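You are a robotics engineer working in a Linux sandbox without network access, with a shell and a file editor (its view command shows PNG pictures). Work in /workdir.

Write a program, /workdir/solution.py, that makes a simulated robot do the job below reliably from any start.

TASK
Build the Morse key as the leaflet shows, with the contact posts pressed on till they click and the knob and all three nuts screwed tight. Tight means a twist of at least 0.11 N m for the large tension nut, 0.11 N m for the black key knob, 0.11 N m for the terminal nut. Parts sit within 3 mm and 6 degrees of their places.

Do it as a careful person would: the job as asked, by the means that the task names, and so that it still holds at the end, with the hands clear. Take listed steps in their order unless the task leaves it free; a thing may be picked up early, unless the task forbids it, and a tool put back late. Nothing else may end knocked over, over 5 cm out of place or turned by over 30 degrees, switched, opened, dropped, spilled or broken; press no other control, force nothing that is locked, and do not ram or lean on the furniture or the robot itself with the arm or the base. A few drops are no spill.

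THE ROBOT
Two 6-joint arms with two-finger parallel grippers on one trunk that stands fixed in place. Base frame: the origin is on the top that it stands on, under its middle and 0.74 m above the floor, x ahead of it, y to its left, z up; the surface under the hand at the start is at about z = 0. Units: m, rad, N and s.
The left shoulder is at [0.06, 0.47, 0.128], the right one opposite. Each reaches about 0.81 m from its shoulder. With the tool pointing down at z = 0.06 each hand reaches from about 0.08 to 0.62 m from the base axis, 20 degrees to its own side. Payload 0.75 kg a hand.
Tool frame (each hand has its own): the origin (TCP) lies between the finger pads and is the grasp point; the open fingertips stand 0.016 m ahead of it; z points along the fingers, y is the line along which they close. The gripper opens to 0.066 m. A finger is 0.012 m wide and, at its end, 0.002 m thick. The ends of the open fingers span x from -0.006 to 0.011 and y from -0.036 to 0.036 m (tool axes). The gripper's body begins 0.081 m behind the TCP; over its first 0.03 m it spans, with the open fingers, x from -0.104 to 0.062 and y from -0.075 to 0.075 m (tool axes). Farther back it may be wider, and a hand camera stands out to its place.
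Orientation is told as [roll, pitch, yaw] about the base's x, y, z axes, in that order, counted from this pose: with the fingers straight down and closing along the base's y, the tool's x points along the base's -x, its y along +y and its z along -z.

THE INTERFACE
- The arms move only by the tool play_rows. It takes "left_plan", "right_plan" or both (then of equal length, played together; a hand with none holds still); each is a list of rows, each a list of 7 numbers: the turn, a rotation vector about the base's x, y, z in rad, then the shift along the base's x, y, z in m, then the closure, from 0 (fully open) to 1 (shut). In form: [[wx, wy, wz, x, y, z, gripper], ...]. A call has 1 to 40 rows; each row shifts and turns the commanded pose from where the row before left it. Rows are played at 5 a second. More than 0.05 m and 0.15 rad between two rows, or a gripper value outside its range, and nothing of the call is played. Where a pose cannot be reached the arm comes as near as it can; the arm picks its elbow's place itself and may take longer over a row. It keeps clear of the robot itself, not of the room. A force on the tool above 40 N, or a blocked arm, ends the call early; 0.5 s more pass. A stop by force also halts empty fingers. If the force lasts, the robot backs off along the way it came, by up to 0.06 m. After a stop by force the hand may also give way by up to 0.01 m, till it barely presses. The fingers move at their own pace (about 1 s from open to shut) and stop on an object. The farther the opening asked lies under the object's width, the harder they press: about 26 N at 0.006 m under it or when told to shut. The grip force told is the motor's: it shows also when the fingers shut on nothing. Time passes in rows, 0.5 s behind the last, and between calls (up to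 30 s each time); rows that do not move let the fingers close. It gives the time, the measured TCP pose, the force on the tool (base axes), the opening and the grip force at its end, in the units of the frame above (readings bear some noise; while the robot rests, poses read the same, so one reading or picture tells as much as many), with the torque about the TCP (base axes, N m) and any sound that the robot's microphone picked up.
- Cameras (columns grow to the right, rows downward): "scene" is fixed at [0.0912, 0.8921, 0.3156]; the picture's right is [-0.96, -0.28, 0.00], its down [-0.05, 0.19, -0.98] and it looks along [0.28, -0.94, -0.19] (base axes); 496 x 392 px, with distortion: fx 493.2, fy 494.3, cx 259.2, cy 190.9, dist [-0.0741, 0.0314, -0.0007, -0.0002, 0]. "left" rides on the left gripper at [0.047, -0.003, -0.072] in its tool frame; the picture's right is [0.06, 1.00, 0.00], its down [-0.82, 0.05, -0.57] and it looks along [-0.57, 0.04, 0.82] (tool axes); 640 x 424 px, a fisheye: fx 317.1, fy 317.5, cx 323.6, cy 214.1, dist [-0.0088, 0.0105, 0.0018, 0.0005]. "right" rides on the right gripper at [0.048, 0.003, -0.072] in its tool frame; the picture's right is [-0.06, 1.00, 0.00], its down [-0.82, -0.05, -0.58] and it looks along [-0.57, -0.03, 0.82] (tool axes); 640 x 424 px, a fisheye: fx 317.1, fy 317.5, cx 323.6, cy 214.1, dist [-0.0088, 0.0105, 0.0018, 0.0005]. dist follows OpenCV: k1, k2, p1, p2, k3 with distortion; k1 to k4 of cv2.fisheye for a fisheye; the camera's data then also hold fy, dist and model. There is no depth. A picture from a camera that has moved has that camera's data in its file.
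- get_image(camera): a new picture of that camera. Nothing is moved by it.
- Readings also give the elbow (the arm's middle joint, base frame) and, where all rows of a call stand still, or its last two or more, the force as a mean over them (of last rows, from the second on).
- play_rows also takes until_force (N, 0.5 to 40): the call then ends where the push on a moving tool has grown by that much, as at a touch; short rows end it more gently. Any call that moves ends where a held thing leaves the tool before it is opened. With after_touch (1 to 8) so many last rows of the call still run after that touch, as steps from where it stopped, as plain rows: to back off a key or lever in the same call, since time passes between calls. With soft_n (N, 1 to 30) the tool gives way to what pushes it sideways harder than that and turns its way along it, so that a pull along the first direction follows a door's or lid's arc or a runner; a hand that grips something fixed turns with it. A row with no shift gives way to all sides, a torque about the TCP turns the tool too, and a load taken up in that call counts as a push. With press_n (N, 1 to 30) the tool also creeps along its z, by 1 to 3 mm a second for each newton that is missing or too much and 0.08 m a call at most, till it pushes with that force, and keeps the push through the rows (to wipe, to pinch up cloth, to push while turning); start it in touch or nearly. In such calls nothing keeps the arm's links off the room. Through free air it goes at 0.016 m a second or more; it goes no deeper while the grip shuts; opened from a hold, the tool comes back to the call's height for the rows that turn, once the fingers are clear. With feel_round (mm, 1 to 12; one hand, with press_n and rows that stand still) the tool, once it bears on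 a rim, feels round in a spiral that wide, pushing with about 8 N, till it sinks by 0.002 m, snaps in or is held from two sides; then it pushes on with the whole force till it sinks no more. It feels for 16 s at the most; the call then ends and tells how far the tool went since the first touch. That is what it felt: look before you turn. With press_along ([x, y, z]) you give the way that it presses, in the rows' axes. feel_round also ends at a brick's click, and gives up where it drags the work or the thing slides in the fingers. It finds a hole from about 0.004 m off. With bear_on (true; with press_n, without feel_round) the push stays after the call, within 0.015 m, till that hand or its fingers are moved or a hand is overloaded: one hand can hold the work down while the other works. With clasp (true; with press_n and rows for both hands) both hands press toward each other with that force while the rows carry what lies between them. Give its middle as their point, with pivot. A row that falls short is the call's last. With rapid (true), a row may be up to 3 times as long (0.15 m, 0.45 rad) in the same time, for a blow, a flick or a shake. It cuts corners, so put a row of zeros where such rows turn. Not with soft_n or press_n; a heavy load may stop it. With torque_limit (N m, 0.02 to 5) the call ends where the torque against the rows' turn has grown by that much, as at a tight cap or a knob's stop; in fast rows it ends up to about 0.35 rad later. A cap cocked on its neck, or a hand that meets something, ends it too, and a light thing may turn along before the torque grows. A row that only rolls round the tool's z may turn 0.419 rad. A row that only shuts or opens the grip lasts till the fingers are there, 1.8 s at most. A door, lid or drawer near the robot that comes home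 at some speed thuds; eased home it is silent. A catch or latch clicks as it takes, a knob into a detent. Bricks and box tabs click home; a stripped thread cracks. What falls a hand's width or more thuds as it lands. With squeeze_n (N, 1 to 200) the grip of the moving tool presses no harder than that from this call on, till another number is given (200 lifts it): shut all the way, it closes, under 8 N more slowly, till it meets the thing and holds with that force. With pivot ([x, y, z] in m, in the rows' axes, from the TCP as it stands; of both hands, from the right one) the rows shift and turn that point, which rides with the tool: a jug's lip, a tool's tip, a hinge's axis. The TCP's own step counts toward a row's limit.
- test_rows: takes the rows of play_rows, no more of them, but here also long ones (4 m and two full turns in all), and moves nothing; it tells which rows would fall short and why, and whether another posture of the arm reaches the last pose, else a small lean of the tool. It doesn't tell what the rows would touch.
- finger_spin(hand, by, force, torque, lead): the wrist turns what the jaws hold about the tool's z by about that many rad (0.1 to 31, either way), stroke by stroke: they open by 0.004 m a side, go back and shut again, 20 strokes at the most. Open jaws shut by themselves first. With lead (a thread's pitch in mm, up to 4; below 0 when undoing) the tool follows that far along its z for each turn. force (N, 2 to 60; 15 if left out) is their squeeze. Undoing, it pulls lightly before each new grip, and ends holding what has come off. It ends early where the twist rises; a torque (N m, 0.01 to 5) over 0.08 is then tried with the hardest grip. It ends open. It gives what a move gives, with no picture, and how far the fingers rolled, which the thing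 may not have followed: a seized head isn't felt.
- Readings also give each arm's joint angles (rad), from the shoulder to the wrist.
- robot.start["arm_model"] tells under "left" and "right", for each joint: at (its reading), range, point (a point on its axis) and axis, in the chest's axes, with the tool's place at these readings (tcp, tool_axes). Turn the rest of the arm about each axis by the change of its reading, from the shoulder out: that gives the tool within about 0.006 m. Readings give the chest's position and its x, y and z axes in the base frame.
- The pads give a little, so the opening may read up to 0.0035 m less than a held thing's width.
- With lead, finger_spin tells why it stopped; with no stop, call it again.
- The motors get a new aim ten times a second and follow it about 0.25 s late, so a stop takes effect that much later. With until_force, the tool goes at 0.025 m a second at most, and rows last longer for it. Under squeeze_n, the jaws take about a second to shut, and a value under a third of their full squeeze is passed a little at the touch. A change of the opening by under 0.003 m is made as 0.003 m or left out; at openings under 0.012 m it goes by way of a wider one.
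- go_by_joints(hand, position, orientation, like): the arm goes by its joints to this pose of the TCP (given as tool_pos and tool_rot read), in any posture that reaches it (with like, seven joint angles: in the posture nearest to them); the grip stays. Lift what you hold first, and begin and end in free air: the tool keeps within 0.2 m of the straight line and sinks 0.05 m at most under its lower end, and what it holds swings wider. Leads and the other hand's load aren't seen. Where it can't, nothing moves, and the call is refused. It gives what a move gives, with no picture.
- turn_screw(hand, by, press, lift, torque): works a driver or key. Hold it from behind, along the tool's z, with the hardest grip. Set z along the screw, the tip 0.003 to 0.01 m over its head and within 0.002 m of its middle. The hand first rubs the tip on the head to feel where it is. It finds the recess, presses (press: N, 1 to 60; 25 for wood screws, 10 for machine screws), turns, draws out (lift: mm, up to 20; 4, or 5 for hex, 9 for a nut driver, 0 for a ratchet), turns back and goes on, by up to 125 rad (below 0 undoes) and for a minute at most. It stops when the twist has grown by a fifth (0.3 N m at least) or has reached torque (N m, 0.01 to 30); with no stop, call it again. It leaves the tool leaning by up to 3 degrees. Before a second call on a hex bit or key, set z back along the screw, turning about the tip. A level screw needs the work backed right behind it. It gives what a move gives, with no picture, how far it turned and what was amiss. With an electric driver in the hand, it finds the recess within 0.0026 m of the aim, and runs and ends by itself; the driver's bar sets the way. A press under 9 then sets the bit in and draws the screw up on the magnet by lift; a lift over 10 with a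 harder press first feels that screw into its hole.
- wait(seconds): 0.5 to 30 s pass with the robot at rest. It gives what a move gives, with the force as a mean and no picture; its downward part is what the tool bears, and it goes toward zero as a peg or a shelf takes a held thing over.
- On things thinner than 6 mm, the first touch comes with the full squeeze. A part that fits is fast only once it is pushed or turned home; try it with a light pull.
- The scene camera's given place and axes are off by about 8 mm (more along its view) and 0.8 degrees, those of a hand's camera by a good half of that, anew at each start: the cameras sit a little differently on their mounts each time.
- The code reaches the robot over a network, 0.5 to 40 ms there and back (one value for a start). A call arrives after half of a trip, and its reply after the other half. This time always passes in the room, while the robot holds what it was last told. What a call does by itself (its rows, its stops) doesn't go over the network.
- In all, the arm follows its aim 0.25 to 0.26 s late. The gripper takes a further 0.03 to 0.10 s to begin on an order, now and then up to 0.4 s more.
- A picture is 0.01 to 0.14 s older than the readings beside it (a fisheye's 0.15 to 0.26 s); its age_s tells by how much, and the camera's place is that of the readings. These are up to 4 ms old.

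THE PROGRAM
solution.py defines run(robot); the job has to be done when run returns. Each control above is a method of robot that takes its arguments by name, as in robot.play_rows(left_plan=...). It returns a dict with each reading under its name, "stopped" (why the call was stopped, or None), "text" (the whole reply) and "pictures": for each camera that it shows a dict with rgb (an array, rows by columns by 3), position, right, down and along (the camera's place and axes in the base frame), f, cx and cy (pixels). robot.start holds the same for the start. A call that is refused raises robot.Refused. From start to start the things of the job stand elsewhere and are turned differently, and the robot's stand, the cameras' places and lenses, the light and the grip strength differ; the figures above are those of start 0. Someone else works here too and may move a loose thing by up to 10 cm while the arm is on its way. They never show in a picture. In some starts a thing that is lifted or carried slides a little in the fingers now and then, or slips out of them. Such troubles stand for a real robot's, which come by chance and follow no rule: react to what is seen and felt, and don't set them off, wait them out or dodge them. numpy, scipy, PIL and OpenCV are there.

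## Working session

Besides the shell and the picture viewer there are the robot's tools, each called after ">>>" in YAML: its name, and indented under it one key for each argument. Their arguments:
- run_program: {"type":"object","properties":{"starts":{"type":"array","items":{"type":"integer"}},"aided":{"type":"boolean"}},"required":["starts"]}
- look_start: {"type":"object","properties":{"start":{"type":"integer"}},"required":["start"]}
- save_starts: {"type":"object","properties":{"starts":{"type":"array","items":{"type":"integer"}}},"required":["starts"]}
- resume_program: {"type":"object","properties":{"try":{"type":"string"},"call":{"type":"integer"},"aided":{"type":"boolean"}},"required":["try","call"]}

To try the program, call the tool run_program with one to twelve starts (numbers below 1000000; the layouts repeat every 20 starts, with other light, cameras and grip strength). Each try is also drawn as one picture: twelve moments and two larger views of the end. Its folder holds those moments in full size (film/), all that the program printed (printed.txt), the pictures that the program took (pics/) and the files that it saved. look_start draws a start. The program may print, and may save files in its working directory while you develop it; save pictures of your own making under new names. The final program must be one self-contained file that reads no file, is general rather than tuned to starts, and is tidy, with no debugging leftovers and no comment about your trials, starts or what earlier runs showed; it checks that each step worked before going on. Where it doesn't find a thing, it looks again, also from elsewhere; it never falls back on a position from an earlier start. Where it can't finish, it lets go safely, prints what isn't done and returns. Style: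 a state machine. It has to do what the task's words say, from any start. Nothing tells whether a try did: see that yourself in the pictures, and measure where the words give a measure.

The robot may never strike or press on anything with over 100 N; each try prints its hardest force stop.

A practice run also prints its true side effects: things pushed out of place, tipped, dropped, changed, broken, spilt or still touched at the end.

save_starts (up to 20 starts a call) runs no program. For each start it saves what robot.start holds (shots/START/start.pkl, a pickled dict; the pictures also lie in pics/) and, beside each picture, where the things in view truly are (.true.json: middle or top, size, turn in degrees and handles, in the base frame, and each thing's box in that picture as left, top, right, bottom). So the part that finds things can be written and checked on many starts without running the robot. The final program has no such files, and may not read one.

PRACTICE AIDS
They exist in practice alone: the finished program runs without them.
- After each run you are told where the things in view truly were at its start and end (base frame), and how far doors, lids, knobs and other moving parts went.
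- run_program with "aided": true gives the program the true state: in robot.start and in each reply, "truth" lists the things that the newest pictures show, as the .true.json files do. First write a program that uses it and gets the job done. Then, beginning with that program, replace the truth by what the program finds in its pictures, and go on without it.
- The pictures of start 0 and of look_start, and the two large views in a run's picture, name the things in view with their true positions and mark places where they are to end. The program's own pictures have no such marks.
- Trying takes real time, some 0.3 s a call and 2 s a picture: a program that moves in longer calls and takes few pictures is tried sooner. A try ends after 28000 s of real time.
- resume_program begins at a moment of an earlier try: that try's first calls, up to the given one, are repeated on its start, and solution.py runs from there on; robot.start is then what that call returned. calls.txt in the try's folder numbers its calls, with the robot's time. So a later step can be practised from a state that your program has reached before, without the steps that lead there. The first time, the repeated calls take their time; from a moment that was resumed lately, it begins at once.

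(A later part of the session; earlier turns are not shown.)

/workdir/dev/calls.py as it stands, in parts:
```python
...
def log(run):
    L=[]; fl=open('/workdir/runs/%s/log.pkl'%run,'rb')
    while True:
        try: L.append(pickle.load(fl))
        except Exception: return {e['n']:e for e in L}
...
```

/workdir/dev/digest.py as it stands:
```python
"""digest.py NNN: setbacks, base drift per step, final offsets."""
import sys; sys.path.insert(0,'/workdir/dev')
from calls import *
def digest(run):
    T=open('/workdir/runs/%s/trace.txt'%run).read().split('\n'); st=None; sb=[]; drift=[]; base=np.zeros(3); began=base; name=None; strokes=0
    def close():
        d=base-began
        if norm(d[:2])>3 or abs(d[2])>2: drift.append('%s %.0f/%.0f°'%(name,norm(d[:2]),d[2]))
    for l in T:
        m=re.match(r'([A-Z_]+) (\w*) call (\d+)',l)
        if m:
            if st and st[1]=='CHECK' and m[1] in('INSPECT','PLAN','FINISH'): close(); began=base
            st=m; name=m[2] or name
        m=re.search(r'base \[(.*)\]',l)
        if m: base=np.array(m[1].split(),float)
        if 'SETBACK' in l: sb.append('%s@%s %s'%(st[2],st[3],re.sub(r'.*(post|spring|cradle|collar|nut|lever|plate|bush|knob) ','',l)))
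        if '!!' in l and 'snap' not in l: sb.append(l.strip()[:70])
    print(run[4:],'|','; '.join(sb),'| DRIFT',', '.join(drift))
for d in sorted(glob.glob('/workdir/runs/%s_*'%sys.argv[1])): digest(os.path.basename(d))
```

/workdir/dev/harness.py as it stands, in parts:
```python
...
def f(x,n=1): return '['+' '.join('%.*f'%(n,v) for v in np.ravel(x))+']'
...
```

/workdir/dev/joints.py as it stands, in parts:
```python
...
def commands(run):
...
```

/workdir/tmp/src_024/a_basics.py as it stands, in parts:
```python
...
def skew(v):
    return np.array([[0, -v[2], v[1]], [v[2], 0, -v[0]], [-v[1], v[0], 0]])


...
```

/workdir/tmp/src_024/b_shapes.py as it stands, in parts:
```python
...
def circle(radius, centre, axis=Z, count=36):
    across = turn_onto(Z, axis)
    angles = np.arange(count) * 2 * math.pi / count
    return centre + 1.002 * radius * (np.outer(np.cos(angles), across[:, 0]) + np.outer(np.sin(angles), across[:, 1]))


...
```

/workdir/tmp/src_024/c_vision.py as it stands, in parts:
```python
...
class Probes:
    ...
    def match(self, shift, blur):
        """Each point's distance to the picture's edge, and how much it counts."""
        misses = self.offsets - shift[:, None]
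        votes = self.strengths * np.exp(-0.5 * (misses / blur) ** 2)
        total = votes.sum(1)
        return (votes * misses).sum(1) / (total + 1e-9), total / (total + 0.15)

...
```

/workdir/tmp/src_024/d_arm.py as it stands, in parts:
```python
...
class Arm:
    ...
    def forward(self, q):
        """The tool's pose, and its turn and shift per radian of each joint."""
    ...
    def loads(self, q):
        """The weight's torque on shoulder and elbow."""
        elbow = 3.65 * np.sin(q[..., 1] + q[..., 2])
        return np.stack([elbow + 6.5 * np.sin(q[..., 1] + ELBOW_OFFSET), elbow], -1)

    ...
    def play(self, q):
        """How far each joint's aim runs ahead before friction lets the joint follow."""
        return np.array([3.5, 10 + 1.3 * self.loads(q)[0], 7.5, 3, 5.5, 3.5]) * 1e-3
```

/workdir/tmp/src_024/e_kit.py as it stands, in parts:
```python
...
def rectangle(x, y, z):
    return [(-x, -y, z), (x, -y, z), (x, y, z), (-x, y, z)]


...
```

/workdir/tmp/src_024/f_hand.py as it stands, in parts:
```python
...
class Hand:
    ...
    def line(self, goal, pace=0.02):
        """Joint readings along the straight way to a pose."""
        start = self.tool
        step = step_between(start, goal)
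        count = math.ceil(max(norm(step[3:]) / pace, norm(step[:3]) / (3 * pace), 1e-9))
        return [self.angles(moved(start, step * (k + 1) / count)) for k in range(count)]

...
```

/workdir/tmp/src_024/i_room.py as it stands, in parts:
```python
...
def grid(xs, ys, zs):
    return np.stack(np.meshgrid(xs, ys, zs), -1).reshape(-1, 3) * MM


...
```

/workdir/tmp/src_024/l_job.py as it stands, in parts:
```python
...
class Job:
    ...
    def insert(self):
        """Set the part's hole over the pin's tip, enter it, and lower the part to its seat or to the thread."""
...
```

```bash
cd /workdir && awk '/^INSPECT tnut call 867/{p=1} p{print} /^APPROACH tnut/{n++} n&&/^SCREW/{m++} m>1{exit}' runs/024_start40/trace.txt | cut -c1-200 | head -70; echo ...; awk '/^INSPECT knob/{p=1} p{print} /call 1139/{exit}' runs/024_start40/trace.txt | cut -c1-200 | head -60
```

```text
INSPECT tnut call 867 sim 1242 real 2543 cpu 68
   #869 reg True [-0.0 0.1 0.1 0.2 1.9 0.1] base [-1.6 -3.8 -3.6]
   #871 reg True [-0.1 -0.1 -0.0 -0.1 -0.0 0.2] base [-1.6 -3.8 -3.6]
   review True tnut 1.20 [-83.7 151.8 16.5] t0 d44 true [-83 150 17] t0 y-50
PLAN tnut call 871 sim 1254 real 2566 cpu 68
   plan Lfit 0.5(0,6>6)
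PICK tnut call 871 sim 1254 real 2566 cpu 69
   #873 reg True [0.0 -0.1 0.1 0.0 1.1 -0.6] base [-1.6 -3.8 -3.6]
   confirm 1.15 [-83.7 152.3 16.4] t0 d43 by [0.0 0.5 -0.0] true [-83 150 17] t0 y-50
   settle 6 [0.3 0.3 0.2 -0.7 0.2 0.5]
   grip 20.2 31.8
CARRY tnut call 882 sim 1269 real 2588 cpu 69
   held 0.67 [-0.3 0.1 -0.0 -0.2 0.1 -0.3] gap 20.2 [-17.8 -3.6 95.4] t0 d-175 true [-18 -5 95] t1 y-64
   #884 reg True [0.1 -0.1 0.0 -0.7 -1.1 0.3] base [-1.6 -3.8 -3.6]
INSERT tnut call 884 sim 1271 real 2596 cpu 69
   settle 1 [-0.1 0.1 -0.3 0.2 0.1 1.0]
   held 0.71 [0.2 -0.4 -0.1 -0.1 -0.0 0.1] gap 20.2 [-15.5 -2.9 85.5] t1 d70 true [-15 -3 85] t0 y-64
   #888 reg True [-0.0 -0.1 0.0 -0.1 -0.3 0.0] base [-1.6 -3.8 -3.6]
   settle 1 [-0.5 0.1 -0.2 0.1 -0.2 1.2]
   lower 1 [0.3 0.1 -0.3 -0.5 0.0 0.2] F [1.6, 0.1, 8.6] 
    push [-0 -0 -2] [0.0 0.0 -0.1] F [11.3, -18.0, 3.9]
    push [-0 -0 -2] [0.0 0.0 0.0] F [11.7, -17.1, 5.9]
    push [-0 -0 -2] [-0.0 0.0 -0.0] F [10.4, -15.6, 6.7]
   lower 4 [-0.4 -0.3 0.1 -0.5 0.2 1.2] F [10.4, -15.6, 6.7] 
CHECK tnut call 897 sim 1283 real 2632 cpu 69
   #900 reg True [0.1 0.1 0.1 0.0 -0.0 0.5] base [-1.7 -2.8 -3.6]
   sight 0.80 [-0.2 0.3 -0.1 -0.3 -0.3 0.0] [-16.0 -2.1 77.3] t0 d34 true [-16 -2 77] t0 y-64
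APPROACH tnut call 900 sim 1291 real 2644 cpu 69
SCREW tnut call 902 sim 1300 real 2654 cpu 69
   #905 reg True [0.1 -0.2 -0.0 -0.1 -0.6 0.3] base [-1.6 -3.0 -3.6]
   fit tnut 0.73 [0.0 -0.1 0.0 -0.3 0.3 0.1] true [-16 -2 77] t0 y-64
   settle 5 [-0.2 -0.9 0.0 -0.0 0.0 0.9]
   grip 20.8 32.3
   lower 1 [-0.1 -0.1 -0.0 0.2 -0.3 1.0] F [9.1, -11.2, 12.8] 
   roll 5.61 tw 0.10 gap 20.8 [-0.2 -0.2 -0.4] at 0.89 lag 11
SCREW tnut call 915 sim 1314 real 2691 cpu 69
...
INSPECT knob call 1059 sim 1468 real 3053 cpu 71
   #1061 reg True [0.0 -0.1 -0.1 0.6 -0.8 -0.2] base [-1.8 -1.3 -4.6]
   #1063 reg True [-0.4 -0.2 -0.2 0.5 -0.6 0.3] base [-2.1 -1.2 -4.8]
   review True knob 0.98 [-24.0 -141.0 24.2] t0 d67 true [-24 -140 24] t0 y8
PLAN knob call 1063 sim 1476 real 3067 cpu 71
   plan Rfit 0.4(0,5>6)
PICK knob call 1063 sim 1476 real 3068 cpu 71
   #1066 reg True [0.1 -0.1 -0.1 -0.9 -1.2 0.3] base [-1.9 -1.2 -4.8]
   confirm 0.94 [-24.4 -142.4 24.3] t0 d108 by [-0.4 -1.4 0.1] true [-24 -140 24] t0 y8
   settle 6 [-0.1 0.4 0.3 0.0 -0.3 -0.6]
   grip 26.2 32.1
CARRY knob call 1075 sim 1494 real 3092 cpu 71
   held 0.72 [-0.0 0.6 -0.2 0.1 0.0 -1.3] gap 26.2 [-73.9 5.8 98.8] t1 d53 true [-73 8 98] t0 y15
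   #1077 reg True [0.2 -0.1 0.0 0.0 1.2 -0.3] base [-2.1 -1.4 -4.7]
   lever [-0.0 -0.0 -0.5 -0.0 0.7 0.1] true [-20 9 62] t40 y-112
INSERT knob call 1077 sim 1496 real 3099 cpu 71
   settle 1 [0.3 0.3 0.0 -0.2 -0.5 1.0]
   held 0.74 [-0.0 -0.1 -0.2 0.1 0.0 -0.3] gap 26.2 [-71.8 5.1 91.0] t0 d-62 true [-71 6 90] t1 y15
   #1081 reg True [-0.0 -0.0 -0.0 -0.1 -0.0 -0.1] base [-2.2 -1.4 -4.7]
   lever [-0.0 -0.0 -0.5 -0.0 0.7 0.1] true [-20 9 62] t40 y-112
   settle 7 [0.4 0.3 0.1 -0.2 -0.9 1.7]
   lower 1 [0.3 0.1 0.2 -0.1 0.8 -1.3] F [2.4, 5.1, 5.6] 
   lower 1 [0.1 0.2 0.3 -0.4 0.6 -0.7] F [-6.1, -14.7, -2.0] 
CHECK knob call 1093 sim 1512 real 3129 cpu 72
   #1095 reg True [0.2 -0.1 0.1 0.4 0.3 -0.7] base [-2.2 -1.8 -4.4]
   lever [-0.0 -0.0 -0.5 -0.0 0.7 0.1] true [-20 9 62] t40 y-112
   sight 0.22 [-2.8 -1.5 0.0 0.4 -0.6 0.8] [-71.6 5.0 82.3] t3 d119 true [-71 6 42] t0 y24
   #1098 reg True [-0.0 0.1 -0.1 0.5 -0.3 0.1] base [-2.6 -1.7 -4.5]
   lever [-0.0 -0.0 -0.5 -0.0 0.7 0.1] true [-20 9 62] t40 y-112
   sight 0.08 [1.6 -2.9 -0.2 0.1 0.7 1.5] [-72.6 5.3 83.0] t3 d-152 true [-71 6 42] t0 y24
   SETBACK the black key knob was not seen on its pin
SURVEY knob call 1098 sim 1523 real 3148 cpu 72
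   stock 1 knob 0.71 [-9 -17]
INSPECT knob call 1123 sim 1559 real 3219 cpu 73
   #1125 reg True [0.3 -0.3 -0.1 -0.8 -0.1 -0.3] base [-2.7 -2.3 -4.6]
   #1127 reg True [-0.1 0.3 0.1 1.2 0.4 -0.1] base [-2.8 -2.3 -4.6]
   review True knob 0.67 [-14.9 -8.6 42.2] t90 d4 true [-71 6 42] t0 y24
PLAN knob call 1127 sim 1570 real 3238 cpu 74
   plan Rstand 67.0(29,-30>59)@-112,-60
PICK knob call 1127 sim 1570 real 3238 cpu 74
   #1129 reg True [0.2 -0.1 0.0 -0.1 -0.3 0.0] base [-2.8 -2.3 -4.6]
   confirm 0.53 [-14.1 -8.3 42.2] t90 d9 by [0.9 -0.9 -0.0] true [-71 6 42] t0 y24
   settle 2 [2.2 -1.3 -1.2 9.7 -1.9 15.7]
   !!1134 stopped in row 2 (right hand): the force on the tool passed its limit at 40 N (the readings are from after the stop); the commanded pose is now the measured one
   SETBACK the black key knob could not be gripped
INSPECT knob call 1134 sim 1583 real 3269 cpu 74
   #1137 reg True [-0.0 0.3 -0.2 1.8 0.4 0.1] base [-2.8 -2.3 -4.6]
   #1139 reg True [0.0 -0.3 -0.1 -0.4 0.0 -0.7] base [-2.8 -2.3 -4.6]
   review True knob 0.58 [-9.1 -5.1 41.1] t64 d-110 true [-72 6 42] t0 y24
PLAN knob call 1139 sim 1599 real 3294 cpu 75
```

```bash
cd /workdir && cat > dev/track.py <<'E'
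"""track.py run name [a b]: true pose of a thing whenever it changes."""
import sys; sys.path.insert(0,'/workdir/dev')
from calls import *
run=sys.argv[1]; L=log(run); kit=None; last={}
a,b=(int(sys.argv[3]),int(sys.argv[4])) if len(sys.argv)>3 else (0,99999)
for e in L:
    for t in e['r'].get('truth',[]):
        if 'board' in t['name'] and kit is None: kit=np.array([*t['centre'][:2],0])
for e in L:
    if not e['r']['pictures'] or not a<=e['n']<=b: continue
    for t in e['r'].get('truth',[]):
        if any(k in t['name'] for k in sys.argv[2].split(',')):
            p=np.r_[(np.array(t['centre'])-kit)*1e3,t['tilt'],t['yaw']]; o=last.get(t['name'])
            if o is None or np.abs(p-o).max()>1.5: print(e['n'],t['name'],f(p,0)); last[t['name']]=p
E
python dev/track.py 024_start40 lever,bush,plate,cradle 640 1100 | head -70
```

```text
Traceback (most recent call last):
  File "/workdir/dev/track.py", line 7, in <module>
    for t in e['r'].get('truth',[]):
             ~^^^^^
TypeError: 'int' object is not subscriptable
```

```bash
cd /workdir && cat dev/calls.py; sed -i 's/^for e in L:/for e in L.values():/' dev/track.py; python dev/track.py 024_start40 lever,bush,plate,cradle 640 1100 | head -70
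```

```text
"""calls.py run a b side: per-call true tool pose (by the nearest checkpoint's calibration)."""
import sys; sys.path.insert(0,'/workdir/dev')
from harness import *
def log(run):
    L=[]; fl=open('/workdir/runs/%s/log.pkl'%run,'rb')
    while True:
        try: L.append(pickle.load(fl))
        except Exception: return {e['n']:e for e in L}
def ck(run,n):
    fs=sorted(glob.glob('/workdir/runs/%s/ck/*.pkl'%run),key=os.path.getmtime); return restore([x for x in fs if int(os.path.basename(x)[:4])<=n][-1])
def picture(run,L,n):
    (side,p),=L[n]['r']['pictures'].items(); k=sum(1 for m in L if 0<m<n and L[m]['name']=='get_image')
    fs=sorted((x for x in glob.glob('/workdir/runs/%s/pics/*.png'%run) if not os.path.basename(x).startswith('000_')),key=lambda x:int(os.path.basename(x).split('_')[0]))
    assert side in fs[k]; return side,dict(p,rgb=cv2.imread(fs[k])[...,::-1].copy())
def view_at(run,L,n,job=None,study=True):
    """the picture of call n as the program would have it"""
    job=job or ck(run,n-1)[0]; side,p=picture(run,L,n); h=[h for h in job.hands if h.side==side][0]
    h.read([L[m]['r'] for m in range(n,-1,-1) if L[m]['name']!='get_image'][0]); v=View(p); v.camera=h.tool@h.mount; v.hand,v.q,v.gap=h,h.q,h.gap
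    return (job.bench.study(v) if study else v),job
def states(run): return [(m[1],m[2],int(m[3])) for l in open('/workdir/runs/%s/trace.txt'%run) for m in [re.match(r'([A-Z_]+) (\w*) call (\d+)',l)] if m]
def pics(L,a,b): return [n for n in range(a+1,b+1) if n in L and L[n]['name']=='get_image']
def grid_save(ims,cols,fn):
    ims=ims+[0*ims[0]]*(-len(ims)%cols); cv2.imwrite(fn,np.vstack([np.hstack(ims[i:i+cols]) for i in range(0,len(ims),cols)])[...,::-1])
def overlay(v,items,c,half,n=330,gain=True):
    im,proj=look_at(v,c,half,n); im=bright(im) if gain else im
    for sh,T in items:
        P=apply(T,sh.edges[sh.seen_from(apply(inverse(T),v.camera[:3,3])),0])
        for u in proj(P): cv2.circle(im,tuple(int(x) for x in np.round(u*8)),7,(255,0,255),-1,cv2.LINE_AA,3)
    return im
if __name__=='__main__':
    run,a,b=sys.argv[1],int(sys.argv[2]),int(sys.argv[3]); L=log(run); job,ex=ck(run,a)
    for n in range(a,b+1):
        e=L[n]; r=e['r']
        if e['name']=='get_image':
            print(n,'pic',' '.join('%s t%d y%d z%s'%(f((np.array(t['centre'])-ex['kit'])*1e3,0),t['tilt'],t['yaw'],t['foot_top_z']) for t in r.get('truth',[]) if t['name']==job.kind.name)); continue
        (k,rows),=e['kw'].items(); h=[h for h in job.hands if k.startswith(h.side)][0]; h.read(r); S=np.sum(rows,0)
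        print(n,h.side[0],len(rows),'cmd',f(S[3:6]*1e3),'tip',f(apply(h.tool,(.0032,0,.016))*1e3),'F',r[h.side+'_ft_force'],'tw %.2f gap %.1f q5 %.2f'%(h.twist,h.gap*1e3,h.q[5]),' '.join(l for l in r['text'].split('\n') if l.startswith(('heard','stopped'))))
641 brass bearing cradle [13 -5 45 0 -93]
641 brass key lever [-10 -2 101 1 -94]
641 white bush [-82 195 14 0 -96]
641 brown finger plate [60 -240 20 0 -90]
647 brass key lever [-8 -4 92 2 -94]
654 brass key lever [-9 -3 60 0 -94]
667 brown finger plate [-74 0 90 2 -84]
673 brown finger plate [-71 0 78 2 -85]
686 brown finger plate [-70 2 60 0 -86]
705 white bush [-15 -4 94 0 -59]
708 white bush [-17 -4 81 0 -59]
719 white bush [-15 -4 62 0 -59]
757 white bush [-15 -3 62 0 -56]
823 brass key lever [-14 5 65 27 -114]
823 white bush [-16 -12 46 114 -13]
823 brown finger plate [-65 34 43 27 -102]
839 white bush [-6 -12 32 180 6]
847 brown finger plate [-66 36 43 28 -102]
884 brass key lever [-16 6 64 28 -114]
953 brass bearing cradle [12 -3 45 0 -94]
953 brown finger plate [-67 38 43 29 -102]
986 brass key lever [-18 8 64 30 -116]
986 brown finger plate [-67 41 43 30 -102]
1045 brass key lever [-20 9 62 40 -112]
1045 brown finger plate [-69 42 43 40 -91]
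```

```bash
cd /workdir && python dev/digest.py 023 | cut -c1-330; awk '/^INSERT post/{p=1} p{print} /^INSPECT spring/{exit}' runs/024_start50/trace.txt | grep -v " reg True" | cut -c1-150 | awk '/^INSERT post call (1|2)/{p=1} p' | head -90
```

```text
start21 | nut@71 did not go onto its pin; post@377 slid in the fingers; post@398 was not seen on its pin; post@475 did not click; green@634 did not go onto its pin; green@643 did not go onto its pin; green@653 did not go onto its pin; green@663 did not go onto its pin; green@676 did not go onto its pin; green@688 did not go onto
start22 | post@85 did not click; post@161 did not click; spring@194 did not go onto its pin; cradle@255 did not go onto its pin; plate@320 did not go onto its pin; bush@369 did not go onto its pin; tnut@425 did not go onto its pin; green@824 did not go onto its pin; nut@1320 did not go onto its pin | DRIFT knob 9/3°, nut 8/-5°, 
start23 | post@139 did not click; post@163 did not click; nut@522 did not go onto its pin; !!598 stopped in row 7 (right hand): the force on the tool passed its ; nut@591 jammed | DRIFT nut 8/-5°, nut 5/-3°, knob 6/4°
start24 | !!66 stopped in row 5 (right hand): the held thing left the tool; the ; post@65 slipped from the fingers; !!265 stopped in row 6 (left hand): the held thing left the tool; the ; cradle@264 slipped from the fingers; cradle@320 did not go onto its pin; green@396 did not go onto its pin; green@409 did not go onto its pin;
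start25 | nut@653 could not be gripped for tightening | DRIFT nut 12/-8°, tnut 3/2°, knob 8/4°
start26 | post@35 could not be gripped; post@52 could not be gripped; post@66 could not be gripped; post@78 could not be gripped; post@91 could not be gripped; post@104 could not be gripped; post@115 could not be gripped; post@129 could not be gripped; post@142 could not be gripped; post@155 could not be gripped; post@169 could 
start27 | post@62 did not go onto its pin; post@72 did not go onto its pin; post@88 did not go onto its pin; post@102 did not go onto its pin; post@113 did not go onto its pin; post@125 did not go onto its pin; post@153 did not go onto its pin; post@167 did not go onto its pin; post@181 did not go onto its pin; post@195 did not 
start28 | post@109 could not be gripped; red@256 did not go onto its pin; nut@520 was not found; lever@706 did not go onto its pin | DRIFT nut 7/-5°, tnut 9/-5°, knob 2/2°
start29 | post@71 did not click; post@113 did not go onto its pin; post@145 did not click; red@254 did not go onto its pin; green@296 did not go onto its pin; green@305 did not go onto its pin; nut@603 did not go onto its pin; nut@615 did not go onto its pin | DRIFT nut 6/-4°, nut 5/-3°, tnut 3/1°, knob 9/4°
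start30 | post@97 could not be gripped; post@162 did not click; cradle@221 was not found; nut@436 could not be gripped for screwing; nut@546 could not be gripped for tightening; nut@583 could not be gripped for tightening; nut@619 could not be gripped for tightening; nut@648 could not be gripped for tightening; nut@749 did not g
start31 | post@160 did not go onto its pin; red@275 did not go onto its pin; green@319 slid in the fingers; nut@412 did not go onto its pin; nut@428 did not go onto its pin; tnut@920 slid in the fingers; tnut@948 did not go onto its pin | DRIFT nut 3/-2°, nut 11/-7°, tnut 5/3°, knob 4/2°
start32 | red@232 did not go onto its pin; red@247 did not go onto its pin; nut@502 did not go onto its pin; nut@511 did not go onto its pin; nut@527 did not go onto its pin; nut@537 did not go onto its pin; nut@553 did not go onto its pin; nut@566 did not go onto its pin; tnut@841 was not found; tnut@884 did not go onto its pin
INSERT post call 175 sim 308 real 661 cpu 46
   settle 3 [0.2 -0.1 0.3 0.1 -1.1 1.8]
   held 0.77 [0.2 0.7 0.0 -0.2 -0.0 -0.0] gap 12.9 [51.1 -1.6 50.6] t1 d-179 true [50 -1 50] t1 y-44
   settle 7 [0.6 -0.7 0.3 -1.2 1.5 -1.7]
    push [-0 -0 -2] [1.0 -0.8 -0.2] F [-10.9, 12.5, 3.9]
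   lower 2 [-1.0 -0.7 0.3 2.8 -2.9 4.5] F [-10.9, 12.5, 3.9] 
    stir [-0 -0 -2] [2.9 -2.5 -2.2] F [16.9, -22.5, 10.9]
    stir [-0 -0 -2] [0.4 -0.2 -1.1] F [16.8, -21.1, 11.3]
    push [-0 -0 -2] [-0.0 0.1 -0.0] F [21.8, -26.3, -0.9]
    push [-0 -0 -2] [-0.2 0.1 -0.2] F [22.3, -25.3, -0.2]
    push [-0 -0 -2] [-0.1 0.2 -0.3] F [21.1, -24.8, 1.4]
   lower 4 [-0.8 -0.9 -0.1 1.8 -1.4 3.6] F [21.1, -24.8, 1.4] 
    push [-0 -0 -3] [0.2 0.2 -0.8] F [13.2, -14.1, 1.5]
    push [-0 -0 -3] [-0.0 0.1 -0.4] F [16.7, -19.9, 6.0]
    push [-0 -0 -3] [-0.1 0.0 -0.1] F [15.2, -18.3, 6.7]
    push [-0 -0 -3] [-0.1 0.1 0.1] F [14.6, -17.8, 9.4]
    push [3 0 0] [-0.0 0.1 0.5] F [-19.0, 22.3, -3.1]
    push [-1 3 0] [0.1 -0.1 -0.6] F [12.6, -18.8, 7.7]
    push [-3 0 0] [-0.1 0.1 0.1] F [17.4, -20.2, 8.1]
    push [-2 -3 0] [-0.0 -0.0 0.0] F [13.2, -15.5, 4.3]
    push [1 -3 0] [-0.1 0.0 0.4] F [-13.5, 21.5, -5.1]
    push [3 -0 0] [0.1 -0.2 0.2] F [-17.0, 24.7, -3.5]
    push [1 3 0] [0.1 -0.0 -0.1] F [0.3, -2.4, 4.8]
    push [-3 0 0] [0.2 -0.2 -0.8] F [13.4, -16.9, 8.9]
CHECK post call 211 sim 342 real 769 cpu 46
   sight 0.75 [0.1 -1.4 -0.1 0.5 -0.3 -0.1] [49.8 -1.3 38.3] t1 d-178 true [51 0 39] t0 y-49
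   SETBACK the contact post did not click
PRESS post call 213 sim 344 real 776 cpu 46
   settle 0 [-0.3 -0.3 0.0 -0.2 -0.3 1.2]
   lower 1 [0.3 0.1 -0.0 0.4 -0.7 0.8] F [-19.0, 22.4, -1.1] 
    push [-0 -0 -3] [0.2 -0.2 -0.1] F [-7.5, 7.1, 6.0]
    push [-0 -0 -3] [1.0 -0.9 -0.9] F [8.1, -11.6, 15.3]
    push [-0 -0 -3] [0.1 -0.1 -0.2] F [10.1, -14.5, 19.7]
    push [-0 -0 -3] [-0.1 -0.0 -0.0] F [10.7, -15.0, 20.9]
    push [-0 -0 -3] [-0.0 0.0 -0.1] F [9.4, -13.1, 22.3]
    push [-0 -0 -3] [0.0 -0.1 -0.0] F [7.9, -11.8, 23.1]
    push [-0 -0 -3] [0.0 0.0 -0.1] F [6.1, -8.1, 24.8]
    push [3 0 0] [-0.0 -0.1 -0.1] F [-11.3, 10.9, 19.5]
    push [-1 3 0] [-0.0 0.1 -0.0] F [6.2, -11.3, 24.7]
    push [-3 0 0] [-0.1 0.1 -0.0] F [8.3, -13.6, 23.6]
    push [-2 -3 0] [-0.2 0.1 -0.0] F [-9.8, 12.1, 16.1]
    push [1 -3 0] [-0.1 -0.3 0.2] F [-15.6, 20.9, 15.3]
    push [3 -0 0] [2.0 -2.4 -0.3] F [-16.3, 21.3, 14.0]
    push [1 3 0] [0.2 -0.0 -0.2] F [1.4, -3.8, 20.0]
    push [-3 0 0] [0.0 0.1 -0.1] F [10.7, -14.5, 22.9]
CHECK post call 234 sim 362 real 832 cpu 46
   sight 0.74 [-0.4 0.1 0.2 -0.4 -0.3 0.3] [51.4 -1.8 38.7] t0 d77 true [50 0 39] t0 y-44
   SETBACK the contact post did not click
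PRESS post call 236 sim 366 real 838 cpu 47
   settle 1 [0.3 -0.0 0.0 0.1 0.3 -0.6]
   lower 1 [0.0 -0.3 0.1 0.1 0.4 1.1] F [20.4, -26.3, 1.8] 
    push [-0 -0 -3] [0.4 -0.3 -0.2] F [16.2, -20.2, 0.5]
    push [-0 -0 -3] [0.4 -0.7 -0.1] F [18.3, -24.6, 3.9]
    push [-0 -0 -3] [-0.0 0.3 -0.2] F [16.9, -23.1, 5.4]
    push [-0 -0 -3] [-0.0 -0.1 -0.2] F [15.3, -21.5, 7.8]
    push [-0 -0 -3] [0.4 -0.4 0.1] F [10.5, -14.4, 6.3]
    push [-0 -0 -3] [0.3 -0.6 -0.4] F [14.6, -19.4, 10.4]
    push [-0 -0 -3] [0.0 -0.0 -0.1] F [12.6, -18.5, 11.8]
    push [3 0 0] [0.3 0.1 0.4] F [-13.6, 13.8, 1.3]
    push [-1 3 0] [0.2 0.0 -0.2] F [11.3, -17.8, 9.7]
    push [-3 0 0] [-1.1 1.2 -0.4] F [14.0, -19.3, 11.4]
    push [-2 -3 0] [-0.2 -0.1 0.1] F [2.8, -4.5, 4.7]
    push [1 -3 0] [0.7 -0.6 1.2] F [-17.2, 22.0, -4.8]
    push [3 -0 0] [1.3 -1.4 0.4] F [-17.6, 22.4, -2.3]
    push [1 3 0] [1.1 0.6 -0.1] F [3.5, -4.7, 4.9]
    push [-3 0 0] [0.4 0.6 -1.4] F [16.8, -20.4, 9.4]
CHECK post call 258 sim 388 real 887 cpu 47
   sight 0.81 [0.0 0.1 0.1 -0.1 0.1 0.3] [51.8 -0.2 38.7] t0 d-13 true [51 0 39] t0 y-42
   SETBACK the contact post did not click
PRESS post call 260 sim 393 real 897 cpu 47
   settle 7 [-0.2 -0.6 -0.1 1.0 -0.8 4.1]
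   lower 1 [-0.3 -0.2 -0.1 -0.2 -0.1 -0.2] F [14.2, -20.0, 14.2] 
    push [-0 -0 -3] [-0.1 -0.3 -0.1] F [-4.9, 4.0, 9.3]
    push [-0 -0 -3] [0.1 0.5 0.1] F [-3.1, 3.7, 11.8]
    push [-0 -0 -3] [0.3 -0.7 -0.0] F [4.4, -7.1, 15.3]
    push [-0 -0 -3] [0.4 -0.5 -0.5] F [9.6, -13.7, 21.4]
    push [-0 -0 -3] [-0.0 0.0 -0.1] F [8.6, -12.4, 22.5]
    push [-0 -0 -3] [-0.1 0.0 -0.0] F [7.3, -9.6, 25.0]
    push [-0 -0 -3] [0.0 -0.0 -0.1] F [8.0, -11.3, 26.9]
    push [3 0 0] [0.0 -0.0 0.1] F [-22.0, 24.0, 15.9]
    push [-1 3 0] [-0.0 0.0 -0.1] F [6.5, -11.9, 27.4]
    push [-3 0 0] [-0.1 0.1 0.1] F [11.0, -13.9, 26.2]
    push [-2 -3 0] [0.0 -0.0 -0.1] F [5.7, -6.5, 24.4]
    push [1 -3 0] [0.1 -0.1 0.1] F [-18.1, 23.1, 15.7]
    push [3 -0 0] [0.2 -0.2 -0.1] F [-22.0, 27.8, 16.9]
    push [1 3 0] [-0.0 -0.1 0.1] F [-3.5, 2.3, 24.6]
    push [-3 0 0] [0.0 -0.0 -0.1] F [7.3, -11.3, 26.7]
CHECK post call 288 sim 421 real 970 cpu 47
   sight 0.70 [-0.4 0.0 0.0 -0.2 0.1 0.3] [52.1 -0.1 38.7] t0 d86 true [51 0 39] t0 y-41
   SETBACK the contact post did not click
```

```bash
cd /workdir && cat dev/joints.py | head -30; python dev/joints.py 024_start40 740 752 2>&1 | cut -c1-220
```

```text
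"""joints.py run a b: reconstructs the commanded joints from the rows, from the run's start."""
import sys; sys.path.insert(0,'/workdir/dev')
from calls import *
def commands(run):
    L=log(run); job,_=ck(run,10**6); H={h.side:h for h in job.hands}; C={}
    for h in H.values(): h.read(L[0]['r']); C[h.side]=h.arm.forward(h.q+h.arm.sag(h.q))[0]
    for n,e in L.items():
        if e['name']!='play_rows': continue
        (k,rows),=e['kw'].items(); h=H[k[:-5]]; before=h.q.copy(); h.read(e['r'])
        for r in rows: C[h.side]=moved(C[h.side],np.array(r[:6]))
        if e['r'].get('stopped'): C[h.side]=h.arm.forward(h.q)[0]
        yield n,h,before,h.arm.backward(C[h.side]),e
if __name__=='__main__':
    for n,h,b,aim,e in commands(sys.argv[1]):
        if int(sys.argv[2])<=n<=int(sys.argv[3]): print(n,h.side[0],'q',f(h.q,2),'dq',f((h.q-b)*1e3,0),'slack',f((aim-h.q-h.arm.sag(h.q))*1e3,0),'play',f(h.arm.play(h.q)[1:3]*1e3,0))
741 l q [-0.99 0.68 0.98 -0.00 1.48 0.08] dq [1 -0 0 -2 2 -0] slack [7 3 -4 -3 4 -1] play [21 8]
742 l q [-0.99 0.68 0.98 -0.00 1.48 0.07] dq [-0 -1 1 -0 0 -4] slack [4 3 -2 -4 -4 -0] play [21 8]
743 l q [-0.99 0.68 0.98 -0.00 1.48 0.07] dq [0 0 -0 -2 -2 0] slack [4 3 3 -3 -8 2] play [21 8]
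744 l q [-0.99 0.68 0.98 0.00 1.47 0.07] dq [-0 -0 7 5 -8 -1] slack [5 3 -1 -4 -5 3] play [21 8]
745 l q [-0.99 0.68 0.98 -0.00 1.46 0.08] dq [2 7 -7 -5 -7 4] slack [8 30 -10 -9 -1 3] play [21 8]
746 l q [-0.99 0.68 0.98 -0.00 1.46 0.07] dq [0 -0 0 -0 -2 -1] slack [8 31 -5 -9 -5 5] play [21 8]
747 l q [-0.99 0.69 0.97 -0.01 1.45 0.08] dq [2 5 -6 -2 -12 3] slack [6 26 4 -6 2 1] play [21 8]
748 l q [-0.99 0.70 0.97 -0.01 1.44 0.07] dq [-0 11 -5 -6 -4 -3] slack [6 16 13 0 2 5] play [21 8]
749 l q [-1.00 0.69 0.97 -0.00 1.45 0.07] dq [-8 -9 9 9 5 -2] slack [8 -19 9 -3 19 -0] play [21 8]
750 l q [-1.00 0.69 0.98 -0.00 1.45 0.07] dq [-1 -1 0 0 1 1] slack [9 -18 14 -3 12 -1] play [21 8]
751 l q [-1.00 0.69 0.98 -0.00 1.45 0.07] dq [-0 -3 5 -1 -4 -0] slack [9 -14 13 -2 10 -1] play [21 8]
752 l q [-1.00 0.69 0.99 -0.00 1.44 0.07] dq [-0 -3 5 -0 -4 -0] slack [9 -11 13 -2 8 -1] play [21 8]
```

```bash
cd /workdir && awk '/^INSERT nut/{p=1} p{print} /^INSPECT nut call 5[12]/{n++} n>1{exit}' runs/024_start33/trace.txt | grep -v " reg True" | cut -c1-150 | awk '/^INSERT nut call 4[56]/{p=1} p' | head -40; echo; python - <<'E'
import glob,re
for fn in sorted(glob.glob('/workdir/runs/024_*/trace.txt')):
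    st=None;out=[]
    for l in open(fn):
        m=re.match(r'([A-Z_]+) (\w*) call (\d+)',l)
        if m: st=m; first=True; continue
        if st and st[1]=='INSERT':
            m=re.match(r'   lower \d+ \[(.*?)\]',l)
            if m and first:
                v=[float(x) for x in m[1].split()]; first=False
                if v[5]>2: out.append('%s@%s(%.1f,%.1f,%.1f)'%(st[2],st[3],*v[3:]))
            if 'stir' in l: out.append('s')
    print(fn.split('/')[3][-2:],' '.join(out))
E
```

```text
INSERT nut call 459 sim 655 real 1432 cpu 50
   settle 3 [-0.8 -0.3 0.1 1.7 -0.4 0.8]
   held 0.65 [0.0 -0.1 -0.1 0.1 0.0 -0.1] gap 15.4 [62.1 31.7 61.2] t1 d110 true [61 32 61] t3 y-158
   settle 3 [-0.8 -0.1 0.0 -0.0 -0.3 0.4]
    push [-0 -0 -2] [0.2 -0.2 -0.2] F [-6.0, 8.7, 6.6]
   lower 2 [-0.6 -0.5 -0.1 0.7 -2.1 3.7] F [-6.0, 8.7, 6.6] 
    stir [-0 -0 -2] [2.1 -3.0 -0.4] F [9.7, -11.9, 13.6]
    stir [-0 -0 -2] [0.2 -1.9 -4.2] F [10.3, -15.3, 11.4]
    push [-0 -0 -2] [0.1 0.3 0.2] F [15.1, -21.7, -0.4]
    push [-0 -0 -2] [0.2 0.3 0.3] F [15.5, -19.3, 0.9]
    push [-0 -0 -2] [-0.1 0.3 -0.7] F [15.5, -19.3, 1.3]
   lower 4 [-1.0 -1.0 -0.0 2.0 -3.0 3.1] F [15.5, -19.3, 1.3] 
CHECK nut call 479 sim 678 real 1498 cpu 51
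   sight 0.39 [-0.3 -0.8 0.0 -0.8 -1.6 -4.4] [58.4 32.9 46.9] t1 d157 true [67 26 36] t90 y-141
   sight 0.35 [0.6 -0.4 -0.0 0.0 -0.6 -7.3] [58.4 34.4 44.0] t1 d-123 true [67 26 36] t90 y-141
   SETBACK the terminal nut was not seen on its pin
SURVEY nut call 483 sim 684 real 1510 cpu 51
   stock 1 plate 1.17 [62 -240]; lever 0.45 [-3 -138]; knob 0.84 [133 -263]; tnut 0.86 [-36 -261]; bush 1.10 [-4 248]; nut 0.82 [72 20]
INSPECT nut call 508 sim 717 real 1575 cpu 59
   review True nut 0.92 bush 0.71 knob 0.55 [67.3 24.8 36.7] t90 d-50 true [67 26 36] t90 y-141
PLAN nut call 512 sim 735 real 1604 cpu 61
   plan Rstand 16.1(0,48>-42)@-28,120
PICK nut call 512 sim 735 real 1605 cpu 61
   confirm 0.14 [68.5 23.5 36.5] t90 d-50 by [1.2 -1.4 -0.2] true [67 26 36] t90 y-141
   SETBACK the terminal nut was not where it had been seen
INSPECT nut call 514 sim 743 real 1617 cpu 61
   review True nut 0.89 bush 0.68 knob 0.65 [67.1 25.1 36.7] t90 d-51 true [67 26 36] t90 y-141
PLAN nut call 519 sim 760 real 1645 cpu 64
   plan Rstand 15.8(0,48>-42n)@-28,120
PICK nut call 519 sim 760 real 1645 cpu 64
   confirm 0.19 [68.4 23.6 36.5] t90 d-50 by [1.2 -1.5 -0.2] true [67 26 36] t90 y-141
   SETBACK the terminal nut was not where it had been seen
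INSPECT nut call 522 sim 771 real 1659 cpu 64

33 nut@459(0.7,-2.1,3.7) s s s tnut@800(0.9,0.5,3.0) s s knob@980(0.9,1.5,5.0) s s
34 
35 bush@971(0.8,-0.6,3.0) s s
36 
37 nut@293(-0.0,-0.7,2.8) s
38 cradle@310(0.5,0.5,2.6) s lever@868(1.1,0.7,2.6) s
39 green@361(0.1,-1.5,2.9) s nut@387(0.0,-0.4,3.0) s s nut@401(1.3,-2.4,3.7) s nut@632(0.7,-2.0,3.2) s lever@893(-0.9,1.6,4.0) s s plate@944(0.7,2.4,2.9) s tnut@1010(-0.8,-2.5,2.9) s s knob@1208(0.9,1.0,3.1) s
40 green@282(1.2,-0.9,3.7) s tnut@736(1.5,-2.3,4.7) s s
46 red@282(0.7,0.7,2.2) s
47 green@240(0.7,-0.6,2.1) s bush@849(0.2,-0.1,2.6) s knob@1046(-0.4,0.0,2.7) s
48 post@119(0.4,-1.9,2.5) s red@340(0.2,0.5,2.3) s
50 post@175(2.8,-2.9,4.5) s s red@405(1.2,2.2,2.5) s nut@682(0.6,-0.6,2.5) s
```

```bash
cd /workdir && cat > dev/stiff.py <<'E'
import sys; sys.path.insert(0,'/workdir/dev')
from joints import *
for run in sys.argv[1:]:
    D={'left':[],'right':[]}
    for n,h,b,aim,e in commands(run):
        r=e['r']; T,J=h.arm.forward(h.q); W=np.r_[r[h.side+'_torque'],r[h.side+'_ft_force']]
        D[h.side].append(np.r_[-J.T@W,aim-h.q-h.arm.sag(h.q),h.q-b,h.arm.play(h.q),h.arm.loads(h.q)])
    for side,d in D.items():
        d=np.array(d); out=[]
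        for j in range(5):
            # differences between neighbouring calls remove slow drifts
            dt,ds=np.diff(d[:,j]),np.diff(d[:,6+j]); ok=(np.abs(d[1:,12:18]).max(1)<0.05)&(np.abs(ds)<0.06)
            k=(dt[ok]@ds[ok])/(ds[ok]@ds[ok]); res=dt[ok]-k*ds[ok]
            out.append('j%d k=%.0f res %.2f mean tau %.2f'%(j,k,res.std(),d[:,j].mean()))
        print(run,side,len(d),' | '.join(out))
E
python dev/stiff.py 024_start40 024_start50 024_start36
```

```text
024_start40 left 626 j0 k=124 res 0.47 mean tau -0.02 | j1 k=107 res 2.44 mean tau 0.24 | j2 k=400 res 3.28 mean tau 0.69 | j3 k=14 res 0.22 mean tau 0.00 | j4 k=74 res 2.34 mean tau 0.43
024_start40 right 404 j0 k=215 res 0.89 mean tau 0.09 | j1 k=98 res 3.29 mean tau 0.48 | j2 k=267 res 4.29 mean tau 0.48 | j3 k=13 res 0.28 mean tau -0.03 | j4 k=17 res 3.33 mean tau 0.20
024_start50 left 931 j0 k=122 res 0.50 mean tau 0.03 | j1 k=73 res 3.26 mean tau 0.62 | j2 k=305 res 4.20 mean tau 0.80 | j3 k=15 res 0.21 mean tau -0.00 | j4 k=78 res 3.14 mean tau 0.38
024_start50 right 150 j0 k=223 res 0.84 mean tau -0.02 | j1 k=80 res 2.93 mean tau 0.06 | j2 k=448 res 3.28 mean tau 0.44 | j3 k=29 res 0.35 mean tau -0.01 | j4 k=-102 res 2.70 mean tau 0.28
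024_start36 left 75 j0 k=108 res 0.66 mean tau 0.07 | j1 k=142 res 1.71 mean tau 0.24 | j2 k=181 res 2.32 mean tau 0.24 | j3 k=-2 res 0.22 mean tau 0.03 | j4 k=108 res 1.31 mean tau -0.01
024_start36 right 754 j0 k=95 res 0.43 mean tau 0.02 | j1 k=147 res 1.85 mean tau 0.11 | j2 k=363 res 2.32 mean tau 0.31 | j3 k=20 res 0.22 mean tau 0.02 | j4 k=14 res 1.57 mean tau 0.14
```

```bash
cd /workdir && cat > dev/stiff.py <<'E'
import sys; sys.path.insert(0,'/workdir/dev')
from joints import *
import matplotlib; matplotlib.use('Agg'); import matplotlib.pyplot as plt
fig,ax=plt.subplots(3,4,figsize=(15,9))
for run,col in zip(sys.argv[1:],'rgb'):
    D=[]
    for n,h,b,aim,e in commands(run):
        r=e['r']; T,J=h.arm.forward(h.q); F=np.array(r[h.side+'_ft_force']); M=np.array(r[h.side+'_torque'])
        Jw=J[3:]-skew(-T[:3,2]*h.arm.hand)@J[:3]
        D.append(np.r_[-Jw.T@F,aim-h.q-h.arm.sag(h.q),-J[3:].T@F,-J[:3].T@M,h.q])
    d=np.array(D)
    for j in range(3):
        ax[0,j].plot(d[:,6+j]*1e3,d[:,j],col+'.',ms=2); ax[0,j].set_title('wrist-centre tau%d'%j)
        ax[1,j].plot(d[:,6+j]*1e3,d[:,12+j],col+'.',ms=2); ax[1,j].set_title('tcp tau%d'%j)
        ax[2,j].plot(d[:,9+j]*1e3,d[:,21+j],col+'.',ms=2); ax[2,j].set_title('M tau%d'%(j+3))
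    ax[0,3].plot(d[:,10]*1e3,d[:,16],col+'.',ms=2)
for a in ax.ravel(): a.set_xlim(-60,60); a.grid()
plt.tight_layout(); plt.savefig('tmp/p.png',dpi=75)
E
python dev/stiff.py 024_start40 024_start50 024_start36
```

```text
Traceback (most recent call last):
  File "/workdir/dev/stiff.py", line 3, in <module>
    import matplotlib; matplotlib.use('Agg'); import matplotlib.pyplot as plt
    ^^^^^^^^^^^^^^^^^
ModuleNotFoundError: No module named 'matplotlib'
```

```bash
cd /workdir && cat > dev/plot.py <<'E'
import numpy as np, cv2
def panel(series,title,xl=None,yl=None,w=360,h=260):
    im=np.full((h,w,3),255,np.uint8); X=np.concatenate([s[0] for s in series]); Y=np.concatenate([s[1] for s in series])
    xl=xl or np.percentile(X,(0.5,99.5)); yl=yl or np.percentile(Y,(0.2,99.8))
    px=lambda x:((np.asarray(x)-xl[0])/(xl[1]-xl[0])*(w-1)).astype(int); py=lambda y:((yl[1]-np.asarray(y))/(yl[1]-yl[0])*(h-1)).astype(int)
    for lim,f,vert in((xl,px,1),(yl,py,0)):
        st=10**np.floor(np.log10((lim[1]-lim[0])/3)); st*=[k for k in(1,2,5,10) if (lim[1]-lim[0])/(st*k)<9][0]
        for v in np.arange(np.ceil(lim[0]/st),lim[1]/st)*st:
            p=int(f(v)); cv2.line(im,(p,0) if vert else (0,p),(p,h) if vert else (w,p),(215,)*3 if abs(v)>1e-9 else (120,)*3)
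            cv2.putText(im,'%g'%round(v,6),(p+2,h-4) if vert else (2,p-2),0,.35,(0,0,0))
    for (x,y),c in zip(series,[(0,0,220),(0,150,0),(220,0,0),(150,0,150)]*9):
        for u,v in zip(px(x),py(y)): cv2.circle(im,(int(u),int(v)),1,c,-1)
    cv2.putText(im,title,(40,14),0,.45,(0,0,0)); cv2.rectangle(im,(0,0),(w-1,h-1),(0,0,0)); return im
def save(ims,cols,fn='/workdir/tmp/p.png'):
    ims=ims+[0*ims[0]+255]*(-len(ims)%cols); cv2.imwrite(fn,np.vstack([np.hstack(ims[i:i+cols]) for i in range(0,len(ims),cols)]))
E
cat > dev/stiff.py <<'E'
import sys; sys.path.insert(0,'/workdir/dev')
from joints import *
from plot import *
S=[]
for run in sys.argv[1:]:
    D=[]
    for n,h,b,aim,e in commands(run):
        r=e['r']; T,J=h.arm.forward(h.q); F=np.array(r[h.side+'_ft_force']); M=np.array(r[h.side+'_torque'])
        Jw=J[3:]-skew(-T[:3,2]*h.arm.hand)@J[:3]
        D.append(np.r_[-Jw.T@F,aim-h.q-h.arm.sag(h.q),-J[3:].T@F,-J[:3].T@M,h.q])
    S.append(np.array(D))
P=lambda a,b,t:panel([(d[:,a]*1e3,d[:,b]) for d in S],t,(-60,60) if a in(7,8) else (-25,25))
save([P(6+j,j,'wrist-centre tau%d'%j) for j in range(3)]+[P(6+j,12+j,'tcp tau%d'%j) for j in range(3)]+[P(9+j,21+j,'M tau%d'%(j+3)) for j in range(3)],3)
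E
python dev/stiff.py 024_start40 024_start50 024_start36
```

```text
(no output)
```

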